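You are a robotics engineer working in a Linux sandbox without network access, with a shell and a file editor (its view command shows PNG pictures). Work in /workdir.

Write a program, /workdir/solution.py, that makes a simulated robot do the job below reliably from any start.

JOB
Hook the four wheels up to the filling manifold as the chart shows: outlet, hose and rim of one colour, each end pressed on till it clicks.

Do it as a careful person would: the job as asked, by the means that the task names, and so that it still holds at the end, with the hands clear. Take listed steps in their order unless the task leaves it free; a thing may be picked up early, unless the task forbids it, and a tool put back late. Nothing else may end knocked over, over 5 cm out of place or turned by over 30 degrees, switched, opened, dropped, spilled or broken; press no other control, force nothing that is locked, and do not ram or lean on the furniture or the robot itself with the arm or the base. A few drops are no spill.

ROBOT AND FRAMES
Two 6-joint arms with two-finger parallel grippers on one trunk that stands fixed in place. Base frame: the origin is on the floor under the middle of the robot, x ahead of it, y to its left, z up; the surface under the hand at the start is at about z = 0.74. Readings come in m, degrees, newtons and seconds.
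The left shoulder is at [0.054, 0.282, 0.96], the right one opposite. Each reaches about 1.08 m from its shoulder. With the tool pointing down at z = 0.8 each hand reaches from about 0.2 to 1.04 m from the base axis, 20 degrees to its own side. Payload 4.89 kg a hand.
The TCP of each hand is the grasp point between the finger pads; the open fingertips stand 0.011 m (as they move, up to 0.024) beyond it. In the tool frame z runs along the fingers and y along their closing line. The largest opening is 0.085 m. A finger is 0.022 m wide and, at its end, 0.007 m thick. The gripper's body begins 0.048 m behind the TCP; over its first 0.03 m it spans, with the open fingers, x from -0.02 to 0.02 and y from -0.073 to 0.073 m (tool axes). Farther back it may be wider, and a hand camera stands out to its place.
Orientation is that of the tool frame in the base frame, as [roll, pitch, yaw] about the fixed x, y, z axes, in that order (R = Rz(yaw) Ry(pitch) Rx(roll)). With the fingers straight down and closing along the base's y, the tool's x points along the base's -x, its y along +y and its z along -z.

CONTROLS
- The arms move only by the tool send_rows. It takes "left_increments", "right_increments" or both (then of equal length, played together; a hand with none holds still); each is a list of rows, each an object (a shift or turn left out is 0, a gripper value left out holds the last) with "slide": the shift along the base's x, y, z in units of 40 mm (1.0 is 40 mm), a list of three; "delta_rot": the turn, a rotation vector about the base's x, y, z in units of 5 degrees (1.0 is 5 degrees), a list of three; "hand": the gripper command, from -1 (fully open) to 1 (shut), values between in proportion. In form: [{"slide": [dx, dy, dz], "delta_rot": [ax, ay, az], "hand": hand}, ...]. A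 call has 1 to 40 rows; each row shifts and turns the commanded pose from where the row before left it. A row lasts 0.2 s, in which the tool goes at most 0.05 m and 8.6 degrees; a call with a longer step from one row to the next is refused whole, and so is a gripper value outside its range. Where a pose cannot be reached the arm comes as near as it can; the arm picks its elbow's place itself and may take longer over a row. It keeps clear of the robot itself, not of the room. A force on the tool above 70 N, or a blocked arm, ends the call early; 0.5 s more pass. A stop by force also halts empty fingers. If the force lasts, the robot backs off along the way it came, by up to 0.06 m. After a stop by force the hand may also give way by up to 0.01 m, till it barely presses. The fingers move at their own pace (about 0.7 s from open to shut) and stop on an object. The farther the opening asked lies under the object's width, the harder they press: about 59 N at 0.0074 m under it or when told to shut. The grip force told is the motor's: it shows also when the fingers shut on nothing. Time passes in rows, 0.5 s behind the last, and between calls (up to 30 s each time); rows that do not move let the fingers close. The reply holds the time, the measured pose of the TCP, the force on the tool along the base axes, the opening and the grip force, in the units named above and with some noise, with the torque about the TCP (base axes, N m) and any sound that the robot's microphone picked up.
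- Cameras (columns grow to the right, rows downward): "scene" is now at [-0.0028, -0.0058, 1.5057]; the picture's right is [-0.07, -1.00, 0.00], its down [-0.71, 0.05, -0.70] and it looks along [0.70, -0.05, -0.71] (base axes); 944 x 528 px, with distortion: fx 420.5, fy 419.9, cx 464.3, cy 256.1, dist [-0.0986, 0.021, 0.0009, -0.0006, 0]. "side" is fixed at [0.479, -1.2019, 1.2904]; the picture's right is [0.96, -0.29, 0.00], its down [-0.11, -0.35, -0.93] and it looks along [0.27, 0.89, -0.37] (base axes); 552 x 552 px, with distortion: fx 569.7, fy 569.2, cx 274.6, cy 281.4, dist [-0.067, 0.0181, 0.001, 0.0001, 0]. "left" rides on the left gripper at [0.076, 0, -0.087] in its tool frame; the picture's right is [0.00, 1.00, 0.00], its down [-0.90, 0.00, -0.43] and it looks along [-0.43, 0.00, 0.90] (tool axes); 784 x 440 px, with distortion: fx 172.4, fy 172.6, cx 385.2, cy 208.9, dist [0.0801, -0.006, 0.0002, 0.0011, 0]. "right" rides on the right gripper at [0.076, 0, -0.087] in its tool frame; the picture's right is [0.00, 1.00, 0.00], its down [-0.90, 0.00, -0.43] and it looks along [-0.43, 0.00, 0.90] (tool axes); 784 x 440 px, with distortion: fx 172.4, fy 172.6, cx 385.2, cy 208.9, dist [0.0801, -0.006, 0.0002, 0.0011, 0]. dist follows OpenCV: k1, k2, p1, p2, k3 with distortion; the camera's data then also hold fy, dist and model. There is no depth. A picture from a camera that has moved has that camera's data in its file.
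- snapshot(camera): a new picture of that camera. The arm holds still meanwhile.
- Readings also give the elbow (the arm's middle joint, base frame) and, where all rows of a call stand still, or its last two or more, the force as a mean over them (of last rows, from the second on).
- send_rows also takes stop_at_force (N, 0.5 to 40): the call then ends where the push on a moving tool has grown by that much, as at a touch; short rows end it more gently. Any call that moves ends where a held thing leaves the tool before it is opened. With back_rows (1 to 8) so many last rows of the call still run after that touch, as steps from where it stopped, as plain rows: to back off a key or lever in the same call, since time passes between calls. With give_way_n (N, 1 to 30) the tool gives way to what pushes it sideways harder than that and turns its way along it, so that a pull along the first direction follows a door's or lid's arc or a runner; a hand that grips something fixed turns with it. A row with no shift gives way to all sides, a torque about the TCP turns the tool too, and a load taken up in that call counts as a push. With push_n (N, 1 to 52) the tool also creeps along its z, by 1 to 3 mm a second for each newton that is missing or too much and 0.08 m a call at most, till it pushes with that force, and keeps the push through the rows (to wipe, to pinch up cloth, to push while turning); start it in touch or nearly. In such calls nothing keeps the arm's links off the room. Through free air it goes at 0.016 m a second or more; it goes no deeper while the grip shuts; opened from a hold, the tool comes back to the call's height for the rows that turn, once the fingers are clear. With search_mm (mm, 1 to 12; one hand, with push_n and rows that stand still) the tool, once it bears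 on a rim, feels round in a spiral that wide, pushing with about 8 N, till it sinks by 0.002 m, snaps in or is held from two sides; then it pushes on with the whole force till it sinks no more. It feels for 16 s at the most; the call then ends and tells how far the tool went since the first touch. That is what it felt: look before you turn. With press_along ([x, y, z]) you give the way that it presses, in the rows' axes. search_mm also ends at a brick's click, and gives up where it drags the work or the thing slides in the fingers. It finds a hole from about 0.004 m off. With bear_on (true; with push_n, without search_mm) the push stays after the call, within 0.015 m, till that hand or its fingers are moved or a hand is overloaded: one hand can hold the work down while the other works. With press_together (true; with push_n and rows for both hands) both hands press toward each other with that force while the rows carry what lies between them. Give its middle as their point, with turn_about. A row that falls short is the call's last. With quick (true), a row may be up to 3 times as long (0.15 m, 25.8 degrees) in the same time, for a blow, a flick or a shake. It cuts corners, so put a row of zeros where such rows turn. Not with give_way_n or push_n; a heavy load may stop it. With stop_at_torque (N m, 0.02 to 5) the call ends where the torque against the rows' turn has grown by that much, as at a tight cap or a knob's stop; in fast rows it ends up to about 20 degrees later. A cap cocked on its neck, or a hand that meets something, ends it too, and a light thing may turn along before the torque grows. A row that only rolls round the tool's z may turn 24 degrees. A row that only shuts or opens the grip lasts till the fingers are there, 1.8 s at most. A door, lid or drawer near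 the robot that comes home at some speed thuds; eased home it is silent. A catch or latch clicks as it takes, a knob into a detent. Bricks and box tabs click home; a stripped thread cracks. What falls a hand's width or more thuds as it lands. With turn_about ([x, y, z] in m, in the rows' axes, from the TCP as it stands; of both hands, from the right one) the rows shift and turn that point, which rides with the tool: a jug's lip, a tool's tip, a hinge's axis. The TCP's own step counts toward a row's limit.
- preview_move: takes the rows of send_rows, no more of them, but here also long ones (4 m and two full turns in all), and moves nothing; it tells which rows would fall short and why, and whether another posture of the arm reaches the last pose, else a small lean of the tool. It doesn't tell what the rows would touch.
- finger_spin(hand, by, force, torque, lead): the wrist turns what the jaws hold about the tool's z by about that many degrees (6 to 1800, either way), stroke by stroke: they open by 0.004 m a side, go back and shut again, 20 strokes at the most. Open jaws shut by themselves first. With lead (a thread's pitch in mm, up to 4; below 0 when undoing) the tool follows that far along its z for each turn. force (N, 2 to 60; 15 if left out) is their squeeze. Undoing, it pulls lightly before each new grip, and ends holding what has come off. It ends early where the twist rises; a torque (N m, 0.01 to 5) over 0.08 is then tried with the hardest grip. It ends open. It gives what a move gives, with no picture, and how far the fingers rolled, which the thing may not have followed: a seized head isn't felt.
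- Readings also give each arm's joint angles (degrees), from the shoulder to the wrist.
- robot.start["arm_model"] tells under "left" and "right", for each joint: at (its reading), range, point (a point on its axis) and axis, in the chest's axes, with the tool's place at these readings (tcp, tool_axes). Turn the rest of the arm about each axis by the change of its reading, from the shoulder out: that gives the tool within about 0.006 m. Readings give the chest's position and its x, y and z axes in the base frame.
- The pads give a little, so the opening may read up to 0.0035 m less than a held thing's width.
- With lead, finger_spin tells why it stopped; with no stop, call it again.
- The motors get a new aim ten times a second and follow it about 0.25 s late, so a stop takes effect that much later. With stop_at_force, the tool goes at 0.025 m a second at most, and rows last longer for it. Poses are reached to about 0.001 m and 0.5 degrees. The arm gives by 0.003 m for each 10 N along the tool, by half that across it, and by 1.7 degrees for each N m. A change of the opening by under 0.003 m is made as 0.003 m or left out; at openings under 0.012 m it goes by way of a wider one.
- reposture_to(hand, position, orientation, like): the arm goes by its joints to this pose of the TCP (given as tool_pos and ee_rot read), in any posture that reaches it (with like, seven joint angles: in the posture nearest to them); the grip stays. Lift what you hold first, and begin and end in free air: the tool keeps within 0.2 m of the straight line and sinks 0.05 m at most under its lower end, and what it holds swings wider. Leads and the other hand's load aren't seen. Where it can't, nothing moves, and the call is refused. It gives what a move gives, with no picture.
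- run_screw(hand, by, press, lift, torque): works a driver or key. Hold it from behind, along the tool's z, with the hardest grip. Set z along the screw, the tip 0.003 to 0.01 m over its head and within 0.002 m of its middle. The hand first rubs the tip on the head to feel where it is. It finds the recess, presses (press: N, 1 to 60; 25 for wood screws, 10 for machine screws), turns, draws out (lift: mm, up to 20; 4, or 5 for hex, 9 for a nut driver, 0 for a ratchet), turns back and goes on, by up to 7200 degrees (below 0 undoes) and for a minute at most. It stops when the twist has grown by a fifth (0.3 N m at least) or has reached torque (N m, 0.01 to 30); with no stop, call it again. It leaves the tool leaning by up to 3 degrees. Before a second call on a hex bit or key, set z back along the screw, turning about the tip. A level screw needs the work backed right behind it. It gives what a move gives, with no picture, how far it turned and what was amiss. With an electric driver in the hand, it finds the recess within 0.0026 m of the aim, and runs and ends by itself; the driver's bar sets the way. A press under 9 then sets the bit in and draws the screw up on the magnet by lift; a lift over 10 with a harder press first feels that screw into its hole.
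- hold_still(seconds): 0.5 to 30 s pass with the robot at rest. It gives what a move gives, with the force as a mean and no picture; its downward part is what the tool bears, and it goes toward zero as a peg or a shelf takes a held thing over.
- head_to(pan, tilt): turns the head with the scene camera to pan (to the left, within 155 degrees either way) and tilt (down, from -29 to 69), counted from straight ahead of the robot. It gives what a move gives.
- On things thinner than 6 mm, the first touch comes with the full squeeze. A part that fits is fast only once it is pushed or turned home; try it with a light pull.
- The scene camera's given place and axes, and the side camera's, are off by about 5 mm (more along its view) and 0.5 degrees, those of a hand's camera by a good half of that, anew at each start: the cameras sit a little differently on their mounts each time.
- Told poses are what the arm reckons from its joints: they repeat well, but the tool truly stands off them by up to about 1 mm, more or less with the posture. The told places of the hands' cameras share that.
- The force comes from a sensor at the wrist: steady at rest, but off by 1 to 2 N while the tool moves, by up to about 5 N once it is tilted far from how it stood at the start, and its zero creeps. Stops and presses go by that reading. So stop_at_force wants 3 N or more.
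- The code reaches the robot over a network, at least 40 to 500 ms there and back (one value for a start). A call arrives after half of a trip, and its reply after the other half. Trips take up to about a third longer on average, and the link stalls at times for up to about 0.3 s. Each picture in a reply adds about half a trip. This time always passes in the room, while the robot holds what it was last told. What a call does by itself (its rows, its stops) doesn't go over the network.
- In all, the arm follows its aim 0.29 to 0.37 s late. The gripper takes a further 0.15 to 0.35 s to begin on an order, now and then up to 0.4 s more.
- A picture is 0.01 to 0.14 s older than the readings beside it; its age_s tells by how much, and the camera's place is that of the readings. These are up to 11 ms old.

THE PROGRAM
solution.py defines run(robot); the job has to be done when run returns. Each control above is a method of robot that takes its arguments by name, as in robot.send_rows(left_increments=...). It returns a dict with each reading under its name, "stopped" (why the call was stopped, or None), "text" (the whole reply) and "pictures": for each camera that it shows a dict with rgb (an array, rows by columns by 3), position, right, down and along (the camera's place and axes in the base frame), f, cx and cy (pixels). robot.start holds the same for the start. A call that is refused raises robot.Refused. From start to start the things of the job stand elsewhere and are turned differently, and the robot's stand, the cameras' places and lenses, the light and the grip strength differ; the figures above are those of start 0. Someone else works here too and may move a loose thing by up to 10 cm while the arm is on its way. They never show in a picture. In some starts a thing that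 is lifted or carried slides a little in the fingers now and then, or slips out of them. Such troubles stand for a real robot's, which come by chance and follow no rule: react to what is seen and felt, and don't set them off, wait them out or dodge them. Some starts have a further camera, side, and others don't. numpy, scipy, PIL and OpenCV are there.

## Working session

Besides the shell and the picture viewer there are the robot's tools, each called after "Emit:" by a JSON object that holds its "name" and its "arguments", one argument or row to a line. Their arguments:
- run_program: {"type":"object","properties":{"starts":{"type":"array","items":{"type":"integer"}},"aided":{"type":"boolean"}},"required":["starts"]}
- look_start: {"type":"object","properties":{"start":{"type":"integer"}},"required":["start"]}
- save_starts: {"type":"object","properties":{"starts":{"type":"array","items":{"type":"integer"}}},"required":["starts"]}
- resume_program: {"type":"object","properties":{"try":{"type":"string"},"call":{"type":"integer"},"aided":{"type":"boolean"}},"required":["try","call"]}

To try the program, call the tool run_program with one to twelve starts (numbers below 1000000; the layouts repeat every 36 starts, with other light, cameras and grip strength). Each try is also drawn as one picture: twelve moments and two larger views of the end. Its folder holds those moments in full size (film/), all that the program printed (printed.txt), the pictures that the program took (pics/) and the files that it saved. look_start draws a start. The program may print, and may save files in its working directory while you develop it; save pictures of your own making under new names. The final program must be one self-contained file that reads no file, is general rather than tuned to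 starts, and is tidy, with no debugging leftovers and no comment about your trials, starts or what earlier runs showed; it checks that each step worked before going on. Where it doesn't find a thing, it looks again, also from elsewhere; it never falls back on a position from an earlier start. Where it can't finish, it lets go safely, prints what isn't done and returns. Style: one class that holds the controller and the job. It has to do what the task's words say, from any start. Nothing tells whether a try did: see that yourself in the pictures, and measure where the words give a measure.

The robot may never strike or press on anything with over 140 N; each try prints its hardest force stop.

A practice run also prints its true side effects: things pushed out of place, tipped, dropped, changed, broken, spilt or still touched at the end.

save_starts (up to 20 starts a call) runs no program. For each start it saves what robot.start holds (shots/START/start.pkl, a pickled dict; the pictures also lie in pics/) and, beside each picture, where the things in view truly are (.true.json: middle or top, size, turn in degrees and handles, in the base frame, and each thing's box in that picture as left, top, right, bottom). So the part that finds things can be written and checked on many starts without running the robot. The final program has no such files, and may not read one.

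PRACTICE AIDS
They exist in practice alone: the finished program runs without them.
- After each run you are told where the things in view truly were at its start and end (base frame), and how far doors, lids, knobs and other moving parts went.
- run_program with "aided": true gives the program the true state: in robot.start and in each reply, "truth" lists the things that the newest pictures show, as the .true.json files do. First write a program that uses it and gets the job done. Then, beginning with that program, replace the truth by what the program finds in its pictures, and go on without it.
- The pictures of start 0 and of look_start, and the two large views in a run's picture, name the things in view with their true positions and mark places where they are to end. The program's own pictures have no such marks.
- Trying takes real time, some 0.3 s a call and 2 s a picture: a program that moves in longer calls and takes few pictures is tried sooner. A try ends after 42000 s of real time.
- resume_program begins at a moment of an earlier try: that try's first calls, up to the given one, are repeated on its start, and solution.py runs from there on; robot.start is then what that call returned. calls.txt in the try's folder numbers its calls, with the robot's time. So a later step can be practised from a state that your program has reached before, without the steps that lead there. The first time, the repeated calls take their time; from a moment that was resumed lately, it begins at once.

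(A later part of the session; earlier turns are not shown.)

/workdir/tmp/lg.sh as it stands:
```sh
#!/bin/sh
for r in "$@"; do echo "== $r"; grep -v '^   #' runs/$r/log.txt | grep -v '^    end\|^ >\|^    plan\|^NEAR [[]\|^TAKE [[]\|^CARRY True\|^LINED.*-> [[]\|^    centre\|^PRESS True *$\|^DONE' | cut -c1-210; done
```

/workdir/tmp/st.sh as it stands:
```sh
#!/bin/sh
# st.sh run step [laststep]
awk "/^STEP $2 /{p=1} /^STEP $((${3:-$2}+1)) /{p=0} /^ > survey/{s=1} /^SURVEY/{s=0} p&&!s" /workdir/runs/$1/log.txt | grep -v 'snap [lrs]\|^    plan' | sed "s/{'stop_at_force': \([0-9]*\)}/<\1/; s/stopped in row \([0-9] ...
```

Emit:
{"name": "resume_program", "arguments": {
  "try": "029_start85",
  "call": 339
}}

```text
start 85: the program ran to its end; ended at 1101 s after 27 calls; force stops 0; side effects: none; picture: runs/031_start85/film.png
truly, at the start (base frame, m): red filling hose middle [0.678, 0.12, 0.744]; red hose plug middle [0.692, 0.369, 0.749], turned -176.0 degrees; red valve chuck middle [0.668, -0.121, 0.749], turned -179.0 degrees; green filling hose middle [0.693, -0.153, 0.744]; green hose plug middle [0.693, 0.096, 0.749], turned -173.0 degrees; green valve chuck middle [0.694, -0.394, 0.749], turned -176.0 degrees; yellow filling hose middle [0.76, 0.266, 0.745]; yellow hose plug middle [0.784, 0.443, 0.749], turned 179.0 degrees; yellow valve chuck middle [0.735, 0.097, 0.749], turned -179.0 degrees; blue filling hose middle [0.734, -0.18, 0.745]; blue hose plug middle [0.726, -0.002, 0.749], turned -169.0 degrees; blue valve chuck middle [0.737, -0.352, 0.749], turned -173.0 degrees; green-rimmed wheel middle [0.855, -0.265, 0.779], turned -90.0 degrees; red-rimmed wheel middle [0.843, 0.268, 0.78], turned -90.0 degrees; yellow-rimmed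 wheel middle [0.94, 0.094, 0.779], turned -93.0 degrees; blue-rimmed wheel middle [0.95, -0.098, 0.779], turned -90.0 degrees
truly, at the end (base frame, m): red filling hose middle [0.669, 0.287, 0.747]; red hose plug middle [0.677, 0.536, 0.749], turned -3.0 degrees; red valve chuck middle [0.659, 0.046, 0.749], turned 177.0 degrees; green filling hose middle [0.811, -0.165, 0.95]; green hose plug middle [0.8, -0.075, 0.822], turned 0.0 degrees; green valve chuck middle [0.82, -0.265, 0.83], turned -70.0 degrees; yellow filling hose middle [0.786, -0.095, 0.807]; yellow hose plug middle [0.731, -0.208, 0.754], turned -76.0 degrees; yellow valve chuck middle [0.761, 0.028, 0.751], turned -143.0 degrees; blue filling hose middle [0.855, -0.067, 0.919]; blue hose plug middle [0.8, -0.025, 0.822], turned -110.0 degrees; blue valve chuck middle [0.916, -0.098, 0.83], turned -23.0 degrees
340 0 [0.734, -0.033, 0.937] [-0.5, -1.8, -2.0] [0.25, -0.06, -0.05] None False
341 0 [0.6968, -0.2501, 0.936] [2.4, 1.3, -2.9] [0.31, 0.16, -0.03] stopped in row 14 (right hand): the force on the tool changed by as much as was asked; the commanded pose now lies on the row's line, as far along as the tool got False
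342 0 [0.7016, -0.2167, 0.9372] [0.4, -2.0, -1.4] [0.26, 0.06, -0.03] None False
343 0 [0.6973, -0.2448, 0.9362] [1.6, 0.6, -3.5] [0.31, 0.1, -0.03] stopped in row 3 (right hand): the force on the tool changed by as much as was asked; the commanded pose now lies on the row's line, as far along as the tool got False
344 0 [0.7199, -0.0382, 0.8035] [-2.0, -3.0, 0.0] [0.42, -0.19, 0.05] None False
345 0 [0.7289, -0.0341, 0.7778] [-1.9, -2.9, 0.4] [0.4, -0.17, 0.04] None False
346 0 [0.7288, -0.0342, 0.7777] [-1.9, -2.8, -0.2] [0.41, -0.18, 0.05] None False
347 0 [0.7288, -0.0343, 0.8177] [-1.6, -3.5, -1.1] [0.51, -0.18, 0.08] None False
348 0 [0.7292, -0.0341, 1.099] [-3.1, -2.5, -2.2] [0.38, -0.42, -0.03] None False
349 0 [0.6799, -0.2195, 1.0999] [-0.5, -2.2, -0.8] [0.36, -0.06, 0.01] None True
350 0 [0.531, 0.2575, 1.0997] [-0.7, 0.5, 0.4] [-0.06, -0.07, -0.07] None False
```

```bash
cd /workdir && ls runs/031_start85/pics | grep png; python - <<'E'
import cv2,glob,numpy as np
fs=sorted(f for f in glob.glob('runs/031_start85/pics/*.png'))
sc=[f for f in fs if 'scene' in f]; ha=[f for f in fs if 'right' in f]
sc=sc[-8:]; ha=ha[-8:]
rows=[]
for k in (0,1,3,4,5,6):
    a=cv2.imread(sc[k])[40:400,240:760]; b=cv2.imread(ha[k])[:, 100:680]
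    a=cv2.resize(a,None,fx=440/360,fy=440/360)
    rows.append(np.hstack([a,b]))
im=np.vstack([np.hstack(rows[i:i+2]) for i in (0,2,4)])
cv2.imwrite('tmp/o.png',cv2.resize(im,None,fx=0.8,fy=0.8,interpolation=cv2.INTER_AREA))
E
```

```text
390_scene.png
391_right.png
393_scene.png
394_right.png
397_scene.png
398_right.png
400_scene.png
401_right.png
405_scene.png
406_right.png
408_scene.png
409_right.png
411_scene.png
412_right.png
414_scene.png
415_left.png
```

View /workdir/tmp/o.png

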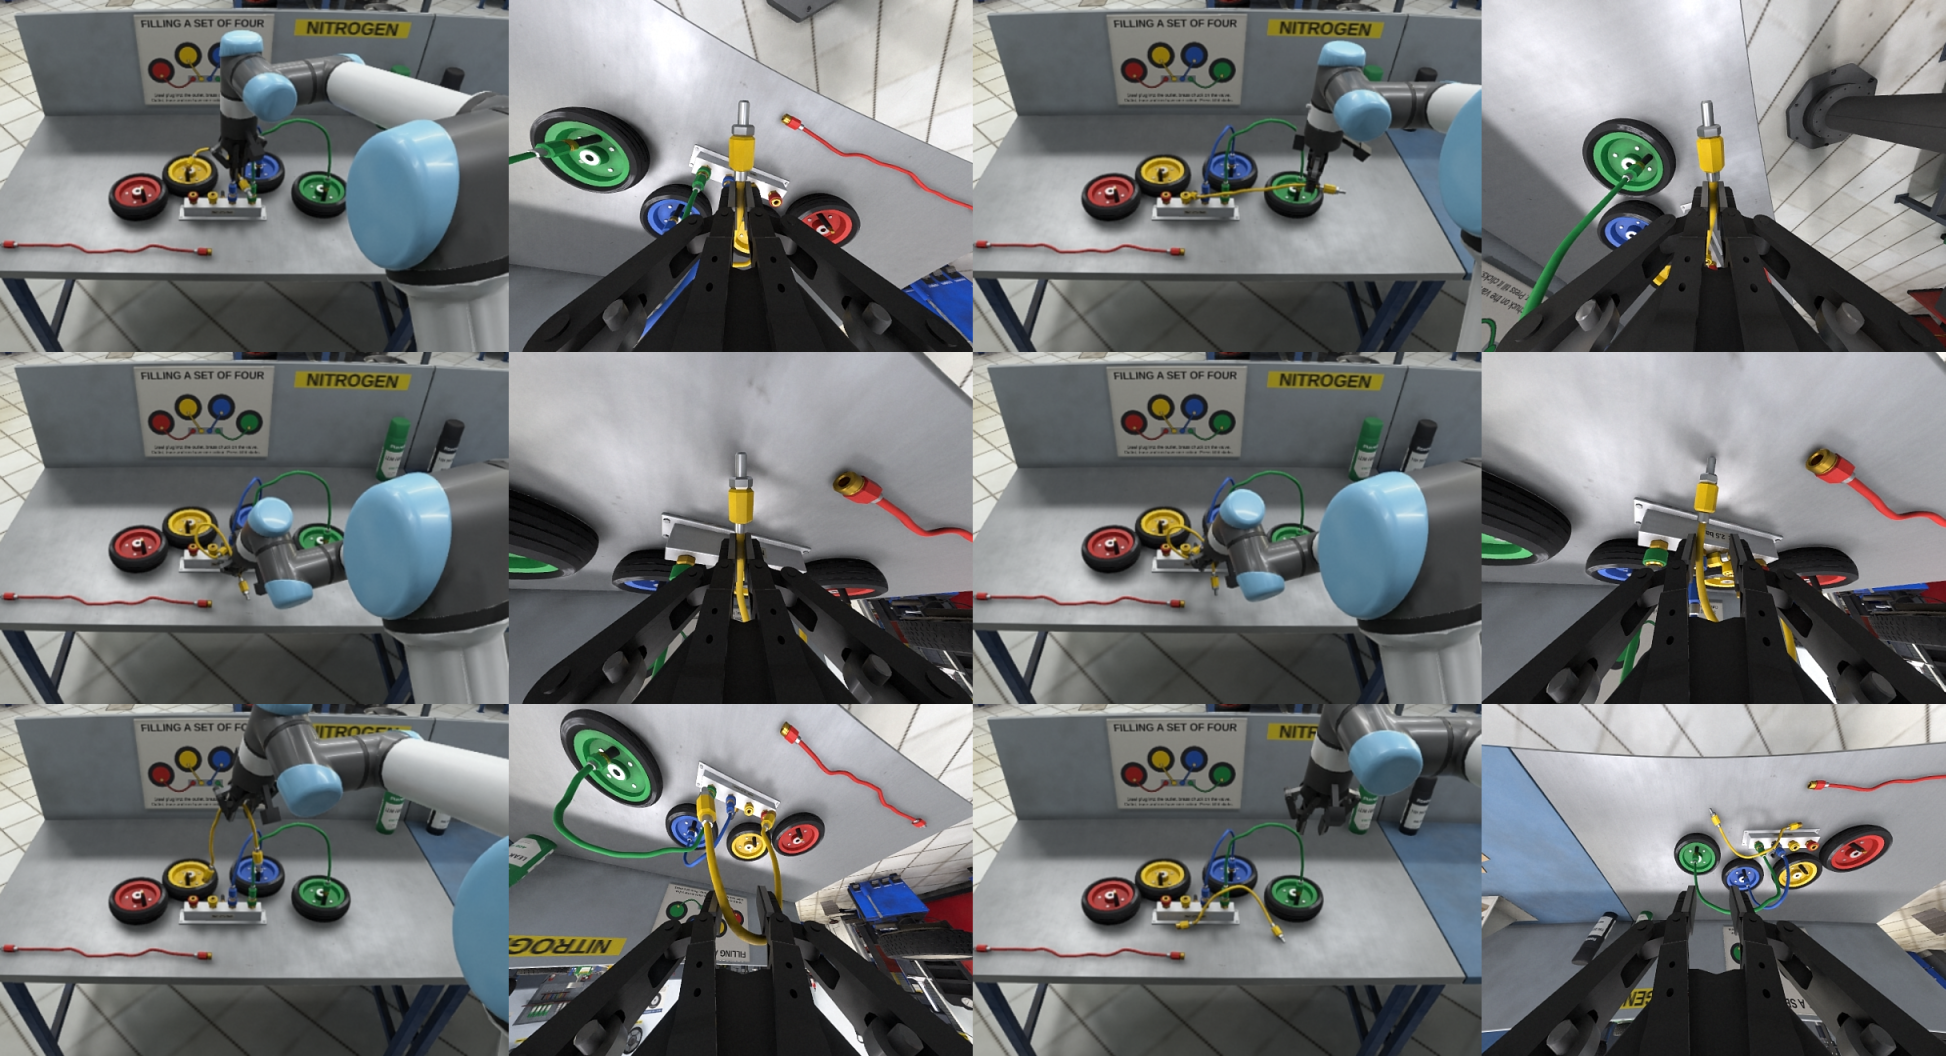

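```bash
cd /workdir && for r in 029_start98 029_start103 029_start120; do tmp/lg.sh $r | sed 's/SURVEY True on/S/; s/{.*//' | grep -v '^S \|^LAID\|^INCOMPLETE 8' | cut -c1-170; done
```

```text
== 029_start98
STEP 1 right green chuck cost 8.2 | grasp c0.1 slant 45 open 0.036 az 11 at [ 0.68 -0.3   0.75] | seat az 110 c0.0 | hang True land [ 0.68 -0.02]
STEP 2 right red hose cost 4.6 | grasp c0.7 slant 90 open 0.036 az -86 at [0.65 0.17 0.74] beyond 0.06 | hang True to [ 0.68 -0.16  0.78] az -89
STEP 3 right green plug cost 0.1 | grasp c0.1 slant 45 open 0.036 az -62 at [ 0.68 -0.01  0.75] | seat az -80 c0.0 | hang False land [ 0.83 -0.37]
CARRY False
FAILED
STEP 4 left green plug cost 0.2 | grasp c0.1 slant 45 open 0.036 az -71 at [0.67 0.02 0.75] | seat az -70 c0.0 | hang False land [ 0.83 -0.37]
STEP 5 left yellow plug cost 5.5 | grasp c0.1 slant 45 open 0.036 az -96 at [0.76 0.35 0.75] | seat az 40 c0.2 | hang True land [0.71 0.13]
CARRY False
FAILED
STEP 6 right red plug cost 3.1 | grasp c0.1 slant 45 open 0.036 az -93 at [ 0.68 -0.11  0.75] | seat az -70 c0.0 | hang False land [ 0.67 -0.39]
STEP 7 right red chuck cost 1.4 | grasp c0.6 slant 55 open 0.036 az 70 at [ 0.69 -0.38  0.75] | seat az -20 c0.0 | hang False land [ 0.8  -0.02]
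STEP 8 right yellow hose cost 2.5 | grasp c0.7 slant 90 open 0.036 az 84 at [0.73 0.06 0.74] beyond 0.06 | hang False to [ 0.69 -0.47  0.78] az 91
STEP 9 right yellow chuck cost 6.7 | grasp c0.1 slant 45 open 0.036 az 96 at [ 0.69 -0.51  0.75] | seat az 90 c0.0 | hang True land [0.7  0.01]
STEP 10 left yellow plug cost 0.9 | grasp c0.6 slant 55 open 0.036 az 8 at [0.75 0.08 0.75] | seat az 20 c0.0 | hang False land [ 0.93 -0.02]
STEP 11 right blue hose cost 14.7 | grasp c5.8 slant 45 open 0.036 az -101 at [ 0.75 -0.24  0.74] beyond 0.16 | hang False to [ 0.71 -0.47  0.78] az -89
CARRY False
RETRACED
STEP 12 right blue chuck cost 7.5 | grasp c2.8 slant 45 open 0.036 az -167 at [ 0.71 -0.31  0.75] | seat az 90 c0.0 | hang False land [ 0.71 -0.11]
PRESS False 
PRESS True [('blue', 'chuck')]
INCOMPLETE 14 ['blue chuck']
STEP 13 right blue hose cost 8.5 | grasp c3.9 slant 65 open 0.036 az -147 at [ 0.91 -0.28  0.8 ] beyond 0.06 | hang True to [0.68 0.14 0.77] az -89
STEP 14 right blue chuck cost 7.4 | grasp c0.1 slant 45 open 0.036 az 164 at [0.69 0.08 0.75] | seat az 100 c2.8 | hang False land [ 0.75 -0.05]
STEP 15 left blue plug cost 0.3 | grasp c0.0 slant 45 open 0.036 az 0 at [ 0.75 -0.07  0.77] | seat az 0 c0.1 | hang False land [ 0.91 -0.19]
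real 4032.5029969215393 cpu 275.642986523
== 029_start103
STEP 1 left yellow plug cost 4.4 | grasp c0.1 slant 45 open 0.036 az -85 at [0.71 0.36 0.75] | seat az 60 c0.0 | hang True land [0.71 0.18]
STEP 2 left yellow hose cost 4.7 | grasp c0.1 slant 90 open 0.036 az -48 at [0.84 0.11 0.82] beyond 0.15 | hang False to [0.75 0.09 0.87] az -66
STEP 3 left yellow chuck cost 1.7 | grasp c1.2 slant 55 open 0.027 az -39 at [0.7  0.21 0.75] | seat az -90 c0.0 | hang False land [ 0.8  -0.02]
STEP 4 right red hose cost 2.7 | grasp c0.7 slant 90 open 0.036 az 71 at [ 0.69 -0.14  0.74] beyond 0.06 | hang False to [ 0.71 -0.53  0.78] az 90
STEP 5 left blue plug cost 7.4 | grasp c1.9 slant 65 open 0.027 az -87 at [ 0.73 -0.07  0.75] | seat az -10 c0.0 | hang False land [ 0.74 -0.29]
STEP 6 right blue hose cost 4.0 | grasp c0.2 slant 90 open 0.036 az 63 at [ 0.85 -0.22  0.82] beyond 0.12 | hang False to [ 0.76 -0.22  0.84] az 72
STEP 7 right blue chuck cost 0.6 | grasp c0.0 slant 45 open 0.036 az 65 at [ 0.74 -0.27  0.76] | seat az 90 c0.0 | hang False land [ 0.8  -0.07]
STEP 8 right red chuck cost 7.9 | grasp c0.1 slant 45 open 0.036 az 91 at [ 0.71 -0.58  0.75] | seat az -10 c0.0 | hang True land [ 0.7  -0.15]
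STEP 9 right red hose cost 5.6 | grasp c1.3 slant 90 open 0.027 az 86 at [ 0.84 -0.08  0.84] beyond 0.09 | hang False to [ 0.72 -0.08  0.77] az 72
CARRY False
RETRACED
STEP 10 left red hose cost 10.2 | grasp c0.1 slant 90 open 0.036 az 83 at [0.86 0.09 0.95] beyond 0.30 | hang False to [0.77 0.1  0.88] az 66
STEP 11 right red plug cost 3.3 | grasp c1.0 slant 45 open 0.036 az 123 at [ 0.72 -0.07  0.75] | seat az -20 c0.1 | hang False land [0.77 0.16]
STEP 12 right green chuck cost 0.4 | grasp c0.1 slant 45 open 0.036 az 84 at [ 0.63 -0.35  0.75] | seat az 110 c0.0 | hang False land [0.7  0.03]
STEP 13 right green hose cost 4.7 | grasp c2.7 slant 65 open 0.027 az -58 at [ 0.76 -0.04  0.75] beyond 0.06 | hang False to [ 0.69 -0.02  0.78] az -66
STEP 14 left green plug cost 1.2 | grasp c0.1 slant 45 open 0.036 az -65 at [0.67 0.05 0.75] | seat az 0 c0.0 | hang False land [ 0.83 -0.33]
real 2841.2561173439026 cpu 242.082394576
== 029_start120
STEP 1 right red plug cost 8.1 | grasp c0.2 slant 45 open 0.036 az -58 at [ 0.66 -0.21  0.75] | seat az -50 c0.0 | hang True land [ 0.68 -0.29]
STEP 2 left red chuck cost 5.7 | grasp c5.1 slant 45 open 0.027 az 44 at [ 0.75 -0.31  0.76] | seat az -90 c0.0 | hang False land [0.8  0.08]
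TAKE None 0.0264
FAILED
STEP 3 right red hose cost 4.9 | grasp c0.0 slant 90 open 0.036 az 63 at [ 0.79 -0.22  0.82] beyond 0.12 | hang False to [ 0.71 -0.2   0.77] az 72
INCOMPLETE 14 ['blue chuck']
STEP 4 right red hose cost 4.5 | grasp c1.3 slant 90 open 0.027 az 50 at [ 0.73 -0.22  0.76] beyond 0.09 | hang False to [ 0.7  -0.22  0.77] az 72
STEP 5 left green hose cost 3.0 | grasp c0.7 slant 90 open 0.036 az -90 at [0.69 0.15 0.74] beyond 0.06 | hang False to [0.68 0.43 0.78] az -90
STEP 6 left red chuck cost 1.6 | grasp c0.7 slant 45 open 0.036 az 68 at [ 0.68 -0.3   0.75] | seat az -60 c0.0 | hang False land [0.8  0.08]
STEP 7 left yellow plug cost 4.6 | grasp c0.7 slant 45 open 0.027 az -86 at [0.71 0.44 0.75] | seat az 70 c0.0 | hang True land [0.71 0.23]
CARRY False
FAILED
STEP 8 right yellow hose cost 2.5 | grasp c0.7 slant 90 open 0.036 az 91 at [0.73 0.15 0.74] beyond 0.06 | hang False to [ 0.68 -0.48  0.78] az 90
STEP 9 right yellow plug cost 4.5 | grasp c0.1 slant 45 open 0.036 az -94 at [ 0.69 -0.18  0.75] | seat az 110 c0.0 | hang True land [0.69 0.22]
CARRY False
FAILED
STEP 10 left yellow hose cost 2.7 | grasp c0.7 slant 90 open 0.036 az -87 at [ 0.68 -0.23  0.74] beyond 0.06 | hang False to [0.73 0.49 0.78] az -90
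STEP 11 right green chuck cost 0.3 | grasp c0.1 slant 45 open 0.036 az 89 at [ 0.67 -0.01  0.75] | seat az 110 c0.0 | hang False land [0.69 0.1 ]
STEP 12 left green plug cost 1.5 | grasp c1.3 slant 65 open 0.036 az -69 at [0.7  0.1  0.75] | seat az -50 c0.0 | hang False land [ 0.8  -0.27]
STEP 13 left blue hose cost 4.6 | grasp c2.7 slant 90 open 0.027 az -81 at [ 0.73 -0.04  0.74] beyond 0.06 | hang False to [0.68 0.25 0.78] az -90
STEP 14 right blue chuck cost 6.7 | grasp c0.1 slant 45 open 0.036 az 100 at [ 0.7  -0.05  0.75] | seat az 90 c0.0 | hang True land [ 0.71 -0.01]
STEP 15 left blue plug cost 1.0 | grasp c1.0 slant 65 open 0.036 az -8 at [0.76 0.06 0.77] | seat az -30 c0.0 | hang False land [ 0.9 -0.1]
PRESS False 
PRESS False 
PRESS True [('blue', 'plug')]
INCOMPLETE 14 ['blue plug']
STEP 16 right blue hose cost 10.3 | grasp c5.2 slant 90 open 0.036 az 30 at [0.88 0.05 0.8 ] beyond 0.12 | hang False to [ 0.78 -0.03  0.84] az -30
STEP 17 left blue plug cost 0.2 | grasp c0.2 slant 45 open 0.036 az 26 at [ 0.75 -0.    0.77] | seat az -30 c0.0 | hang False land [ 0.91 -0.1 ]
STEP 18 left yellow hose cost 3.7 | grasp c0.7 slant 90 open 0.036 az -88 at [0.73 0.48 0.74] beyond 0.06 | hang False to [ 0.68 -0.12  0.78] az 90
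STEP 19 left yellow chuck cost 11.5 | grasp c0.1 slant 45 open 0.036 az -100 at [0.69 0.17 0.75] | seat az -90 c0.0 | hang True land [ 0.75 -0.04]
CARRY False
FAILED
STEP 20 left yellow chuck cost 12.1 | grasp c0.1 slant 45 open 0.036 az -97 at [0.69 0.17 0.75] | seat az -90 c0.0 | hang True land [ 0.75 -0.04]
STEP 21 left yellow hose cost 7.2 | grasp c0.1 slant 90 open 0.036 az 57 at [ 0.88 -0.03  0.92] beyond 0.18 | hang False to [0.82 0.1  0.9 ] az -6
CARRY False
RETRACED
STEP 22 left yellow hose cost 6.9 | grasp c0.1 slant 90 open 0.036 az 61 at [ 0.88 -0.02  0.93] beyond 0.18 | hang False to [0.81 0.12 0.9 ] az -24
STEP 23 right yellow hose cost 3.7 | grasp c1.3 slant 90 open 0.027 az -49 at [0.76 0.06 0.76] beyond 0.06 | hang False to [ 0.7  -0.02  0.79] az 24
STEP 24 left yellow plug cost 1.2 | grasp c1.0 slant 65 open 0.036 az 20 at [ 0.67 -0.04  0.75] | seat az 0 c0.0 | hang False land [0.89 0.06]
real 4556.106487989426 cpu 431.383598308
```

```bash
cd /workdir && for r in runs/029_start* runs/026_start*; do echo "$r steps $(grep -c '^STEP' $r/log.txt) shifts $(grep -c '^STEP.* hose ' $r/log.txt) reseat $(grep -c '^STEP.*RESEAT' $r/log.txt) failed $(grep -c '^FAILED' $r/log.txt) pressFalse $(grep -c '^PRESS False' $r/log.txt) snag $(grep -c '^CARRY False' $r/log.txt) takeNone $(grep -c '^TAKE None' $r/log.txt) thud $(grep -c thud $r/log.txt) t $(grep -o ' t[0-9]* ' $r/log.txt | tail -1)"; done
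```

```text
runs/029_start102 steps 9 shifts 1 reseat 0 failed 0 pressFalse 0 snag 0 takeNone 0 thud 0 t  t1254 
runs/029_start103 steps 14 shifts 6 reseat 0 failed 0 pressFalse 0 snag 1 takeNone 0 thud 0 t  t1595 
runs/029_start114 steps 10 shifts 1 reseat 0 failed 1 pressFalse 0 snag 1 takeNone 0 thud 1 t  t1345 
runs/029_start120 steps 24 shifts 11 reseat 0 failed 4 pressFalse 2 snag 4 takeNone 1 thud 0 t  t2680 
runs/029_start123 steps 9 shifts 1 reseat 0 failed 0 pressFalse 0 snag 0 takeNone 0 thud 0 t  t1337 
runs/029_start132 steps 13 shifts 3 reseat 1 failed 1 pressFalse 0 snag 0 takeNone 1 thud 0 t  t1630 
runs/029_start37 steps 16 shifts 8 reseat 0 failed 0 pressFalse 0 snag 0 takeNone 0 thud 0 t  t2196 
runs/029_start41 steps 12 shifts 4 reseat 0 failed 0 pressFalse 0 snag 0 takeNone 0 thud 0 t  t1555 
runs/029_start85 steps 17 shifts 2 reseat 2 failed 0 pressFalse 0 snag 1 takeNone 0 thud 3 t  t1582 
runs/029_start86 steps 14 shifts 6 reseat 0 failed 0 pressFalse 0 snag 0 takeNone 0 thud 0 t  t1679 
runs/029_start89 steps 19 shifts 6 reseat 0 failed 5 pressFalse 0 snag 1 takeNone 5 thud 0 t  t2025 
runs/029_start98 steps 15 shifts 4 reseat 0 failed 2 pressFalse 1 snag 3 takeNone 0 thud 0 t  t2076 
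runs/026_start110 steps 12 shifts 4 reseat 0 failed 0 pressFalse 0 snag 0 takeNone 0 thud 0 t  t1338 
runs/026_start111 steps 11 shifts 1 reseat 1 failed 1 pressFalse 0 snag 0 takeNone 1 thud 0 t  t1279 
runs/026_start40 steps 10 shifts 2 reseat 0 failed 0 pressFalse 0 snag 0 takeNone 0 thud 0 t  t1281 
runs/026_start44 steps 9 shifts 0 reseat 1 failed 0 pressFalse 0 snag 0 takeNone 0 thud 0 t  t988 
runs/026_start46 steps 10 shifts 1 reseat 1 failed 0 pressFalse 0 snag 0 takeNone 0 thud 0 t  t1222 
runs/026_start47 steps 9 shifts 1 reseat 0 failed 0 pressFalse 0 snag 0 takeNone 0 thud 0 t  t1028 
runs/026_start49 steps 13 shifts 3 reseat 0 failed 2 pressFalse 0 snag 3 takeNone 0 thud 0 t  t1310 
runs/026_start50 steps 17 shifts 4 reseat 1 failed 0 pressFalse 0 snag 0 takeNone 0 thud 1 t  t1334 
runs/026_start52 steps 9 shifts 1 reseat 0 failed 0 pressFalse 0 snag 0 takeNone 0 thud 0 t  t1123 
runs/026_start53 steps 10 shifts 1 reseat 1 failed 0 pressFalse 0 snag 0 takeNone 0 thud 0 t  t1237 
runs/026_start55 steps 12 shifts 1 reseat 2 failed 1 pressFalse 0 snag 1 takeNone 0 thud 0 t  t1360 
runs/026_start67 steps 16 shifts 5 reseat 0 failed 3 pressFalse 0 snag 2 takeNone 2 thud 1 t  t1589 
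```

```bash
cd /workdir && for a in "029_start120 7" "029_start120 9" "029_start120 19" "029_start98 3" "029_start98 5"; do tmp/st.sh $a | sed -n '/^STEP/p; /^TAKE/,/^FAILED/p'; done; grep -h -m3 'leaves\|left the\|slipped' runs/029_start120/log.txt | cut -c1-250; tmp/lg.sh 029_start89 | sed 's/SURVEY True on/S/; s/{.*//' | grep -v '^S \|^LAID\|^INCOMPLETE 8' | cut -c1-170
```

```text
STEP 7 left yellow plug cost 4.6 | grasp c0.7 slant 45 open 0.027 az -86 at [0.71 0.44 0.75] | seat az 70 c0.0 | hang True land [0.71 0.23]
TAKE [-0.0054  0.      0.0183] [ 0.71 -0.    0.7 ] m0.00 0.018
 > carry
   #210 l t782 28 <5 [0.7104, 0.4325, 0.8189] F [2.0, -1.6, -0.4] w 0.0 stopped in row 4 (left hand): the held thing left the tool;  
CARRY False
FAILED
STEP 9 right yellow plug cost 4.5 | grasp c0.1 slant 45 open 0.036 az -94 at [ 0.69 -0.18  0.75] | seat az 110 c0.0 | hang True land [0.69 0.22]
TAKE [-0.0054  0.      0.0183] [ 0.71 -0.    0.71] m0.00 0.018
 > carry
   #258 r t981 32 <5 [0.6859, -0.1948, 0.8385] F [0.2, -1.0, -0.2] w 0.0 stopped in row 6 (right hand): the held thing left the tool; 
CARRY False
FAILED
STEP 19 left yellow chuck cost 11.5 | grasp c0.1 slant 45 open 0.036 az -100 at [0.69 0.17 0.75] | seat az -90 c0.0 | hang True land [ 0.75 -0.04]
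TAKE [-0.0053  0.      0.019 ] [ 0.71 -0.    0.7 ] m0.00 0.018
 > carry
   #634 l t2170 28 <5 [0.6912, 0.161, 0.7949] F [1.4, -1.4, 0.0] w 0.0 stopped in row 2 (left hand): the held thing left the tool;  
CARRY False
FAILED
STEP 3 right green plug cost 0.1 | grasp c0.1 slant 45 open 0.036 az -62 at [ 0.68 -0.01  0.75] | seat az -80 c0.0 | hang False land [ 0.83 -0.37]
TAKE [-0.0054  0.      0.0178] [ 0.71 -0.    0.71] m0.00 0.018
 > carry
   #90 r t425 29 <5 [0.6873, -0.035, 0.8412] F [1.4, -0.6, -0.8] w 0.0 stopped in row 9 (right hand): the held thing left the tool; 
CARRY False
FAILED
STEP 5 left yellow plug cost 5.5 | grasp c0.1 slant 45 open 0.036 az -96 at [0.76 0.35 0.75] | seat az 40 c0.2 | hang True land [0.71 0.13]
TAKE [-0.0054  0.      0.0195] [ 0.7  -0.    0.71] m0.00 0.018
 > carry
   #158 l t647 27 <5 [0.7591, 0.3328, 0.839] F [0.9, -0.2, -2.3] w 0.0 stopped in row 6 (left hand): the held thing left the tool;  
CARRY False
FAILED
   #210 l t782 28 {'stop_at_force': 5} [0.7104, 0.4325, 0.8189] F [2.0, -1.6, -0.4] w 0.0 stopped in row 4 (left hand): the held thing left the tool;  
   #258 r t981 32 {'stop_at_force': 5} [0.6859, -0.1948, 0.8385] F [0.2, -1.0, -0.2] w 0.0 stopped in row 6 (right hand): the held thing left the tool; 
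   #634 l t2170 28 {'stop_at_force': 5} [0.6912, 0.161, 0.7949] F [1.4, -1.4, 0.0] w 0.0 stopped in row 2 (left hand): the held thing left the tool;  
== 029_start89
STEP 1 left blue plug cost 1.8 | grasp c1.1 slant 45 open 0.036 az -89 at [0.72 0.06 0.75] | seat az -110 c0.0 | hang False land [ 0.73 -0.19]
STEP 2 right blue chuck cost 0.6 | grasp c0.1 slant 45 open 0.036 az 59 at [ 0.74 -0.2   0.77] | seat az 90 c0.0 | hang False land [0.8  0.02]
STEP 3 right green chuck cost 0.8 | grasp c0.1 slant 45 open 0.036 az 88 at [ 0.67 -0.21  0.75] | seat az 110 c0.0 | hang False land [0.7  0.15]
STEP 4 right yellow hose cost 2.8 | grasp c0.7 slant 90 open 0.036 az 82 at [0.73 0.19 0.74] beyond 0.06 | hang False to [ 0.73 -0.44  0.78] az 91
STEP 5 left red hose cost 3.2 | grasp c0.7 slant 90 open 0.036 az -92 at [0.68 0.36 0.74] beyond 0.06 | hang False to [0.72 0.53 0.78] az -89
STEP 6 left green plug cost 4.9 | grasp c3.8 slant 45 open 0.036 az -100 at [0.69 0.07 0.75] | seat az 0 c0.0 | hang False land [ 0.82 -0.22]
TAKE None 0.0364
FAILED
STEP 7 left green hose cost 2.0 | grasp c0.0 slant 90 open 0.036 az -88 at [ 0.68 -0.01  0.75] beyond 0.06 | hang False to [0.71 0.11 0.77] az -72
STEP 8 left green hose cost 3.8 | grasp c1.8 slant 90 open 0.027 az -74 at [0.71 0.14 0.74] beyond 0.06 | hang False to [0.71 0.11 0.78] az -72
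STEP 9 left green plug cost 3.8 | grasp c2.7 slant 45 open 0.027 az -78 at [0.7  0.16 0.75] | seat az 0 c0.0 | hang False land [ 0.82 -0.22]
STEP 10 left yellow chuck cost 8.3 | grasp c0.6 slant 55 open 0.036 az 100 at [ 0.73 -0.34  0.75] | seat az -90 c0.0 | hang True land [0.71 0.05]
STEP 11 left yellow plug cost 0.3 | grasp c0.1 slant 45 open 0.036 az 16 at [ 0.78 -0.03  0.8 ] | seat az 0 c0.0 | hang False land [0.91 0.15]
CARRY False
RETRACED
FAILED
STEP 12 left yellow plug cost 0.9 | grasp c0.3 slant 45 open 0.036 az 10 at [ 0.79 -0.    0.88] | seat az 0 c0.0 | hang False land [0.91 0.15]
STEP 13 left red chuck cost 3.1 | grasp c0.1 slant 45 open 0.036 az 88 at [0.67 0.1  0.75] | seat az 100 c0.0 | hang False land [0.71 0.5 ]
STEP 14 left red plug cost 1.4 | grasp c0.6 slant 55 open 0.036 az -115 at [0.71 0.55 0.75] | seat az 10 c0.0 | hang False land [0.82 0.31]
TAKE None 0.0356
FAILED
STEP 15 left red plug cost 2.4 | grasp c1.0 slant 65 open 0.036 az -115 at [0.71 0.55 0.75] | seat az 10 c0.0 | hang False land [0.82 0.31]
TAKE None 0.0364
FAILED
STEP 16 left red plug cost 1.5 | grasp c0.3 slant 45 open 0.036 az -115 at [0.71 0.55 0.75] | seat az 0 c0.0 | hang False land [0.82 0.31]
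TAKE None 0.0356
FAILED
STEP 17 left red hose cost 3.0 | grasp c0.0 slant 90 open 0.036 az -111 at [0.69 0.51 0.75] beyond 0.06 | hang False to [ 0.68 -0.    0.77] az 66
STEP 18 left red hose cost 3.3 | grasp c0.1 slant 90 open 0.036 az 68 at [ 0.69 -0.01  0.75] beyond 0.06 | hang False to [ 0.68 -0.    0.77] az 66
TAKE None 0.036
STEP 19 right red plug cost 2.2 | grasp c0.6 slant 55 open 0.036 az 67 at [ 0.67 -0.04  0.75] | seat az 10 c0.0 | hang False land [0.82 0.31]
real 3424.574038028717 cpu 292.945391758
```

```bash
cd /workdir && for a in "029_start89 6" "029_start89 14" "029_start89 15" "029_start89 16" "029_start89 18"; do tmp/st.sh $a | sed -n '/^STEP/,/^TAKE/p'; done; grep 'end red plug' runs/029_start89/log.txt | tail -7; for r in runs/029_start*/ runs/026_start*/; do grep -B6 '^TAKE None' $r/log.txt | grep -E 'NEAR|stopped|TAKE' | cut -c1-140 | sed "s|^|$r |"; done
```

```text
STEP 6 left green plug cost 4.9 | grasp c3.8 slant 45 open 0.036 az -100 at [0.69 0.07 0.75] | seat az 0 c0.0 | hang False land [ 0.82 -0.22]
 > put_on
 > take
   #191 l t631 22  [0.6838, 0.0622, 1.0203] F [-1.5, 0.2, -1.0] w 0.0364  
   #192 l t640 7 <6 [0.6845, 0.0623, 0.8217] F [-1.4, 0.1, -1.4] w 0.0364  
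   #193 l t642 2 <6 [0.6845, 0.0609, 0.7874] F [-1.6, 0.2, -0.8] w 0.0364  
NEAR [0.686  0.072  0.7492] [0.16 0.99 0.  ] m0.07 [ 0.3  1.5 -0. ]
   #195 l t645 7 <7 [0.6845, 0.0618, 0.7714] F [-1.6, -0.4, -1.2] w 0.0364 STOP 7  
   #196 l t647 5  [0.6845, 0.0619, 0.8216] F [-1.5, -0.1, -1.5] w 0.0364  
TAKE None 0.0364
STEP 14 left red plug cost 1.4 | grasp c0.6 slant 55 open 0.036 az -115 at [0.71 0.55 0.75] | seat az 10 c0.0 | hang False land [0.82 0.31]
 > put_on
 > take
   #471 l t1539 24  [0.7029, 0.5498, 1.1002] F [-2.3, 0.1, -1.4] w 0.0356  
   #472 l t1551 9 <6 [0.7024, 0.5483, 0.8217] F [-2.3, 0.2, -0.9] w 0.0356  
   #473 l t1553 2 <6 [0.7035, 0.5482, 0.789] F [-2.1, -0.3, -1.0] w 0.0356  
NEAR [0.7097 0.5599 0.7492] [ 0.44  0.9  -0.  ] m0.10 [3.8 5.3 0. ]
   #475 l t1556 4  [0.7035, 0.5488, 0.8222] F [-1.8, -0.4, -1.9] w 0.0356  
TAKE None 0.0356
STEP 15 left red plug cost 2.4 | grasp c1.0 slant 65 open 0.036 az -115 at [0.71 0.55 0.75] | seat az 10 c0.0 | hang False land [0.82 0.31]
 > put_on
 > take
   #491 l t1602 22  [0.7043, 0.5512, 1.1002] F [-2.2, 0.4, -0.9] w 0.0364  
   #492 l t1615 9 <6 [0.7041, 0.5517, 0.8228] F [-1.8, -0.2, -0.7] w 0.0364  
   #493 l t1617 2 <6 [0.7046, 0.5511, 0.7898] F [-1.7, 0.0, -0.6] w 0.0364  
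NEAR [0.7098 0.5603 0.7492] [ 0.43  0.9  -0.  ] m0.12 [3.5 5.6 0. ]
   #495 l t1619 4  [0.7049, 0.5511, 0.8224] F [-1.9, 0.0, -1.7] w 0.0364  
TAKE None 0.0364
STEP 16 left red plug cost 1.5 | grasp c0.3 slant 45 open 0.036 az -115 at [0.71 0.55 0.75] | seat az 0 c0.0 | hang False land [0.82 0.31]
 > put_on
 > take
   #511 l t1672 26  [0.7022, 0.5472, 1.0999] F [-2.4, -0.2, -1.9] w 0.0356  
   #512 l t1685 9 <6 [0.703, 0.5469, 0.8206] F [-2.6, -0.2, -1.2] w 0.0356  
   #513 l t1687 2 <6 [0.7021, 0.5463, 0.7878] F [-2.6, 0.2, -1.4] w 0.0356  
NEAR [0.7099 0.5597 0.7492] [ 0.43  0.9  -0.  ] m0.09 [ 4.1  4.9 -0. ]
   #515 l t1690 4  [0.7015, 0.5462, 0.8205] F [-2.6, -0.4, -2.0] w 0.0356  
TAKE None 0.0356
STEP 18 left red hose cost 3.3 | grasp c0.1 slant 90 open 0.036 az 68 at [ 0.69 -0.01  0.75] beyond 0.06 | hang False to [ 0.68 -0.    0.77] az 66
 > lay_anew
 > take
   #557 l t1860 33  [0.662, -0.0221, 1.101] F [-2.2, -0.1, -0.9] w 0.0356  
   #558 l t1872 9 <6 [0.6636, -0.0233, 0.8219] F [-1.9, -0.4, -0.3] w 0.0356  
   #559 l t1875 2 <6 [0.6723, -0.019, 0.7916] F [-2.0, -0.3, -0.1] w 0.0356  
   #560 l t1877 7 <7 [0.6782, -0.0147, 0.7701] F [-2.5, -0.2, -0.1] w 0.0356  
   #561 l t1879 1  [0.6782, -0.0147, 0.7702] F [-2.5, -0.1, 0.1] w 0.0108  
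   #562 l t1880 1  [0.6782, -0.0147, 0.7701] F [-2.4, 0.2, 0.0] w 0.036  
   #563 l t1882 5  [0.6638, -0.0238, 0.8223] F [-2.0, -0.3, -0.6] w 0.036  
TAKE None 0.036
    end red plug [0.7227 0.58   0.7492] [0.02 1.   0.  ] m0.20 centre [0.723 0.586 0.749] None
    end red plug [0.7059 0.5546 0.7492] [0.42 0.91 0.  ] m0.26 centre [0.709 0.561 0.749] None
    end red plug [0.7064 0.5547 0.7492] [0.42 0.91 0.  ] m0.25 centre [0.709 0.561 0.749] None
    end red plug [0.7058 0.5548 0.7492] [0.42 0.91 0.  ] m0.28 centre [0.709 0.561 0.749] None
    end red plug [0.7062 0.5543 0.7492] [0.42 0.91 0.  ] m0.26 centre [0.709 0.56  0.749] None
    end red plug [ 0.6701 -0.0419  0.7492] [-0.4  -0.92  0.  ] m0.19 centre [ 0.668 -0.048  0.749] None
    end red plug [ 0.6708 -0.0424  0.7492] [-0.39 -0.92  0.  ] m0.18 centre [ 0.668 -0.048  0.749] None
runs/029_start120/ NEAR [ 0.746  -0.3066  0.76  ] [-0.28 -0.75 -0.6 ] m0.17 [ 0.7 -0.3  0.7]
runs/029_start120/    #60 l t236 7 {'stop_at_force': 7} [0.735, -0.3048, 0.7804] F [-0.7, 0.7, 1.9] w 0.0264 stopped in row 7 (left hand): the force on the too
runs/029_start120/ TAKE None 0.0264
runs/029_start132/ NEAR [0.6749 0.3978 0.7492] [-0.14  0.99 -0.  ] m0.08 [ 0.1  2.4 -0. ]
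runs/029_start132/    #18 l t66 7 {'stop_at_force': 7} [0.6766, 0.3886, 0.7694] F [-0.3, -0.5, 1.6] w 0.0272 stopped in row 7 (left hand): the force on the too
runs/029_start132/ TAKE None 0.0272
runs/029_start89/ NEAR [0.686  0.072  0.7492] [0.16 0.99 0.  ] m0.07 [ 0.3  1.5 -0. ]
runs/029_start89/    #195 l t645 7 {'stop_at_force': 7} [0.6845, 0.0618, 0.7714] F [-1.6, -0.4, -1.2] w 0.0364 stopped in row 7 (left hand): the force on the 
runs/029_start89/ TAKE None 0.0364
runs/029_start89/ NEAR [0.7097 0.5599 0.7492] [ 0.44  0.9  -0.  ] m0.10 [3.8 5.3 0. ]
runs/029_start89/ TAKE None 0.0356
runs/029_start89/ NEAR [0.7098 0.5603 0.7492] [ 0.43  0.9  -0.  ] m0.12 [3.5 5.6 0. ]
runs/029_start89/ TAKE None 0.0364
runs/029_start89/ NEAR [0.7099 0.5597 0.7492] [ 0.43  0.9  -0.  ] m0.09 [ 4.1  4.9 -0. ]
runs/029_start89/ TAKE None 0.0356
runs/029_start89/ TAKE None 0.036
runs/026_start111/ NEAR [0.8068 0.5172 0.7492] [0.1 1.  0. ] m0.06 [ 4.9  4.3 -0. ]
runs/026_start111/ TAKE None 0.0355
runs/026_start67/ NEAR [ 0.7293 -0.2425  0.7604] [ 0.68  0.48 -0.56] m0.48 [-8.  -1.5  0. ]
runs/026_start67/ TAKE None 0.0356
runs/026_start67/ NEAR None None
runs/026_start67/ TAKE None 0.0356
```

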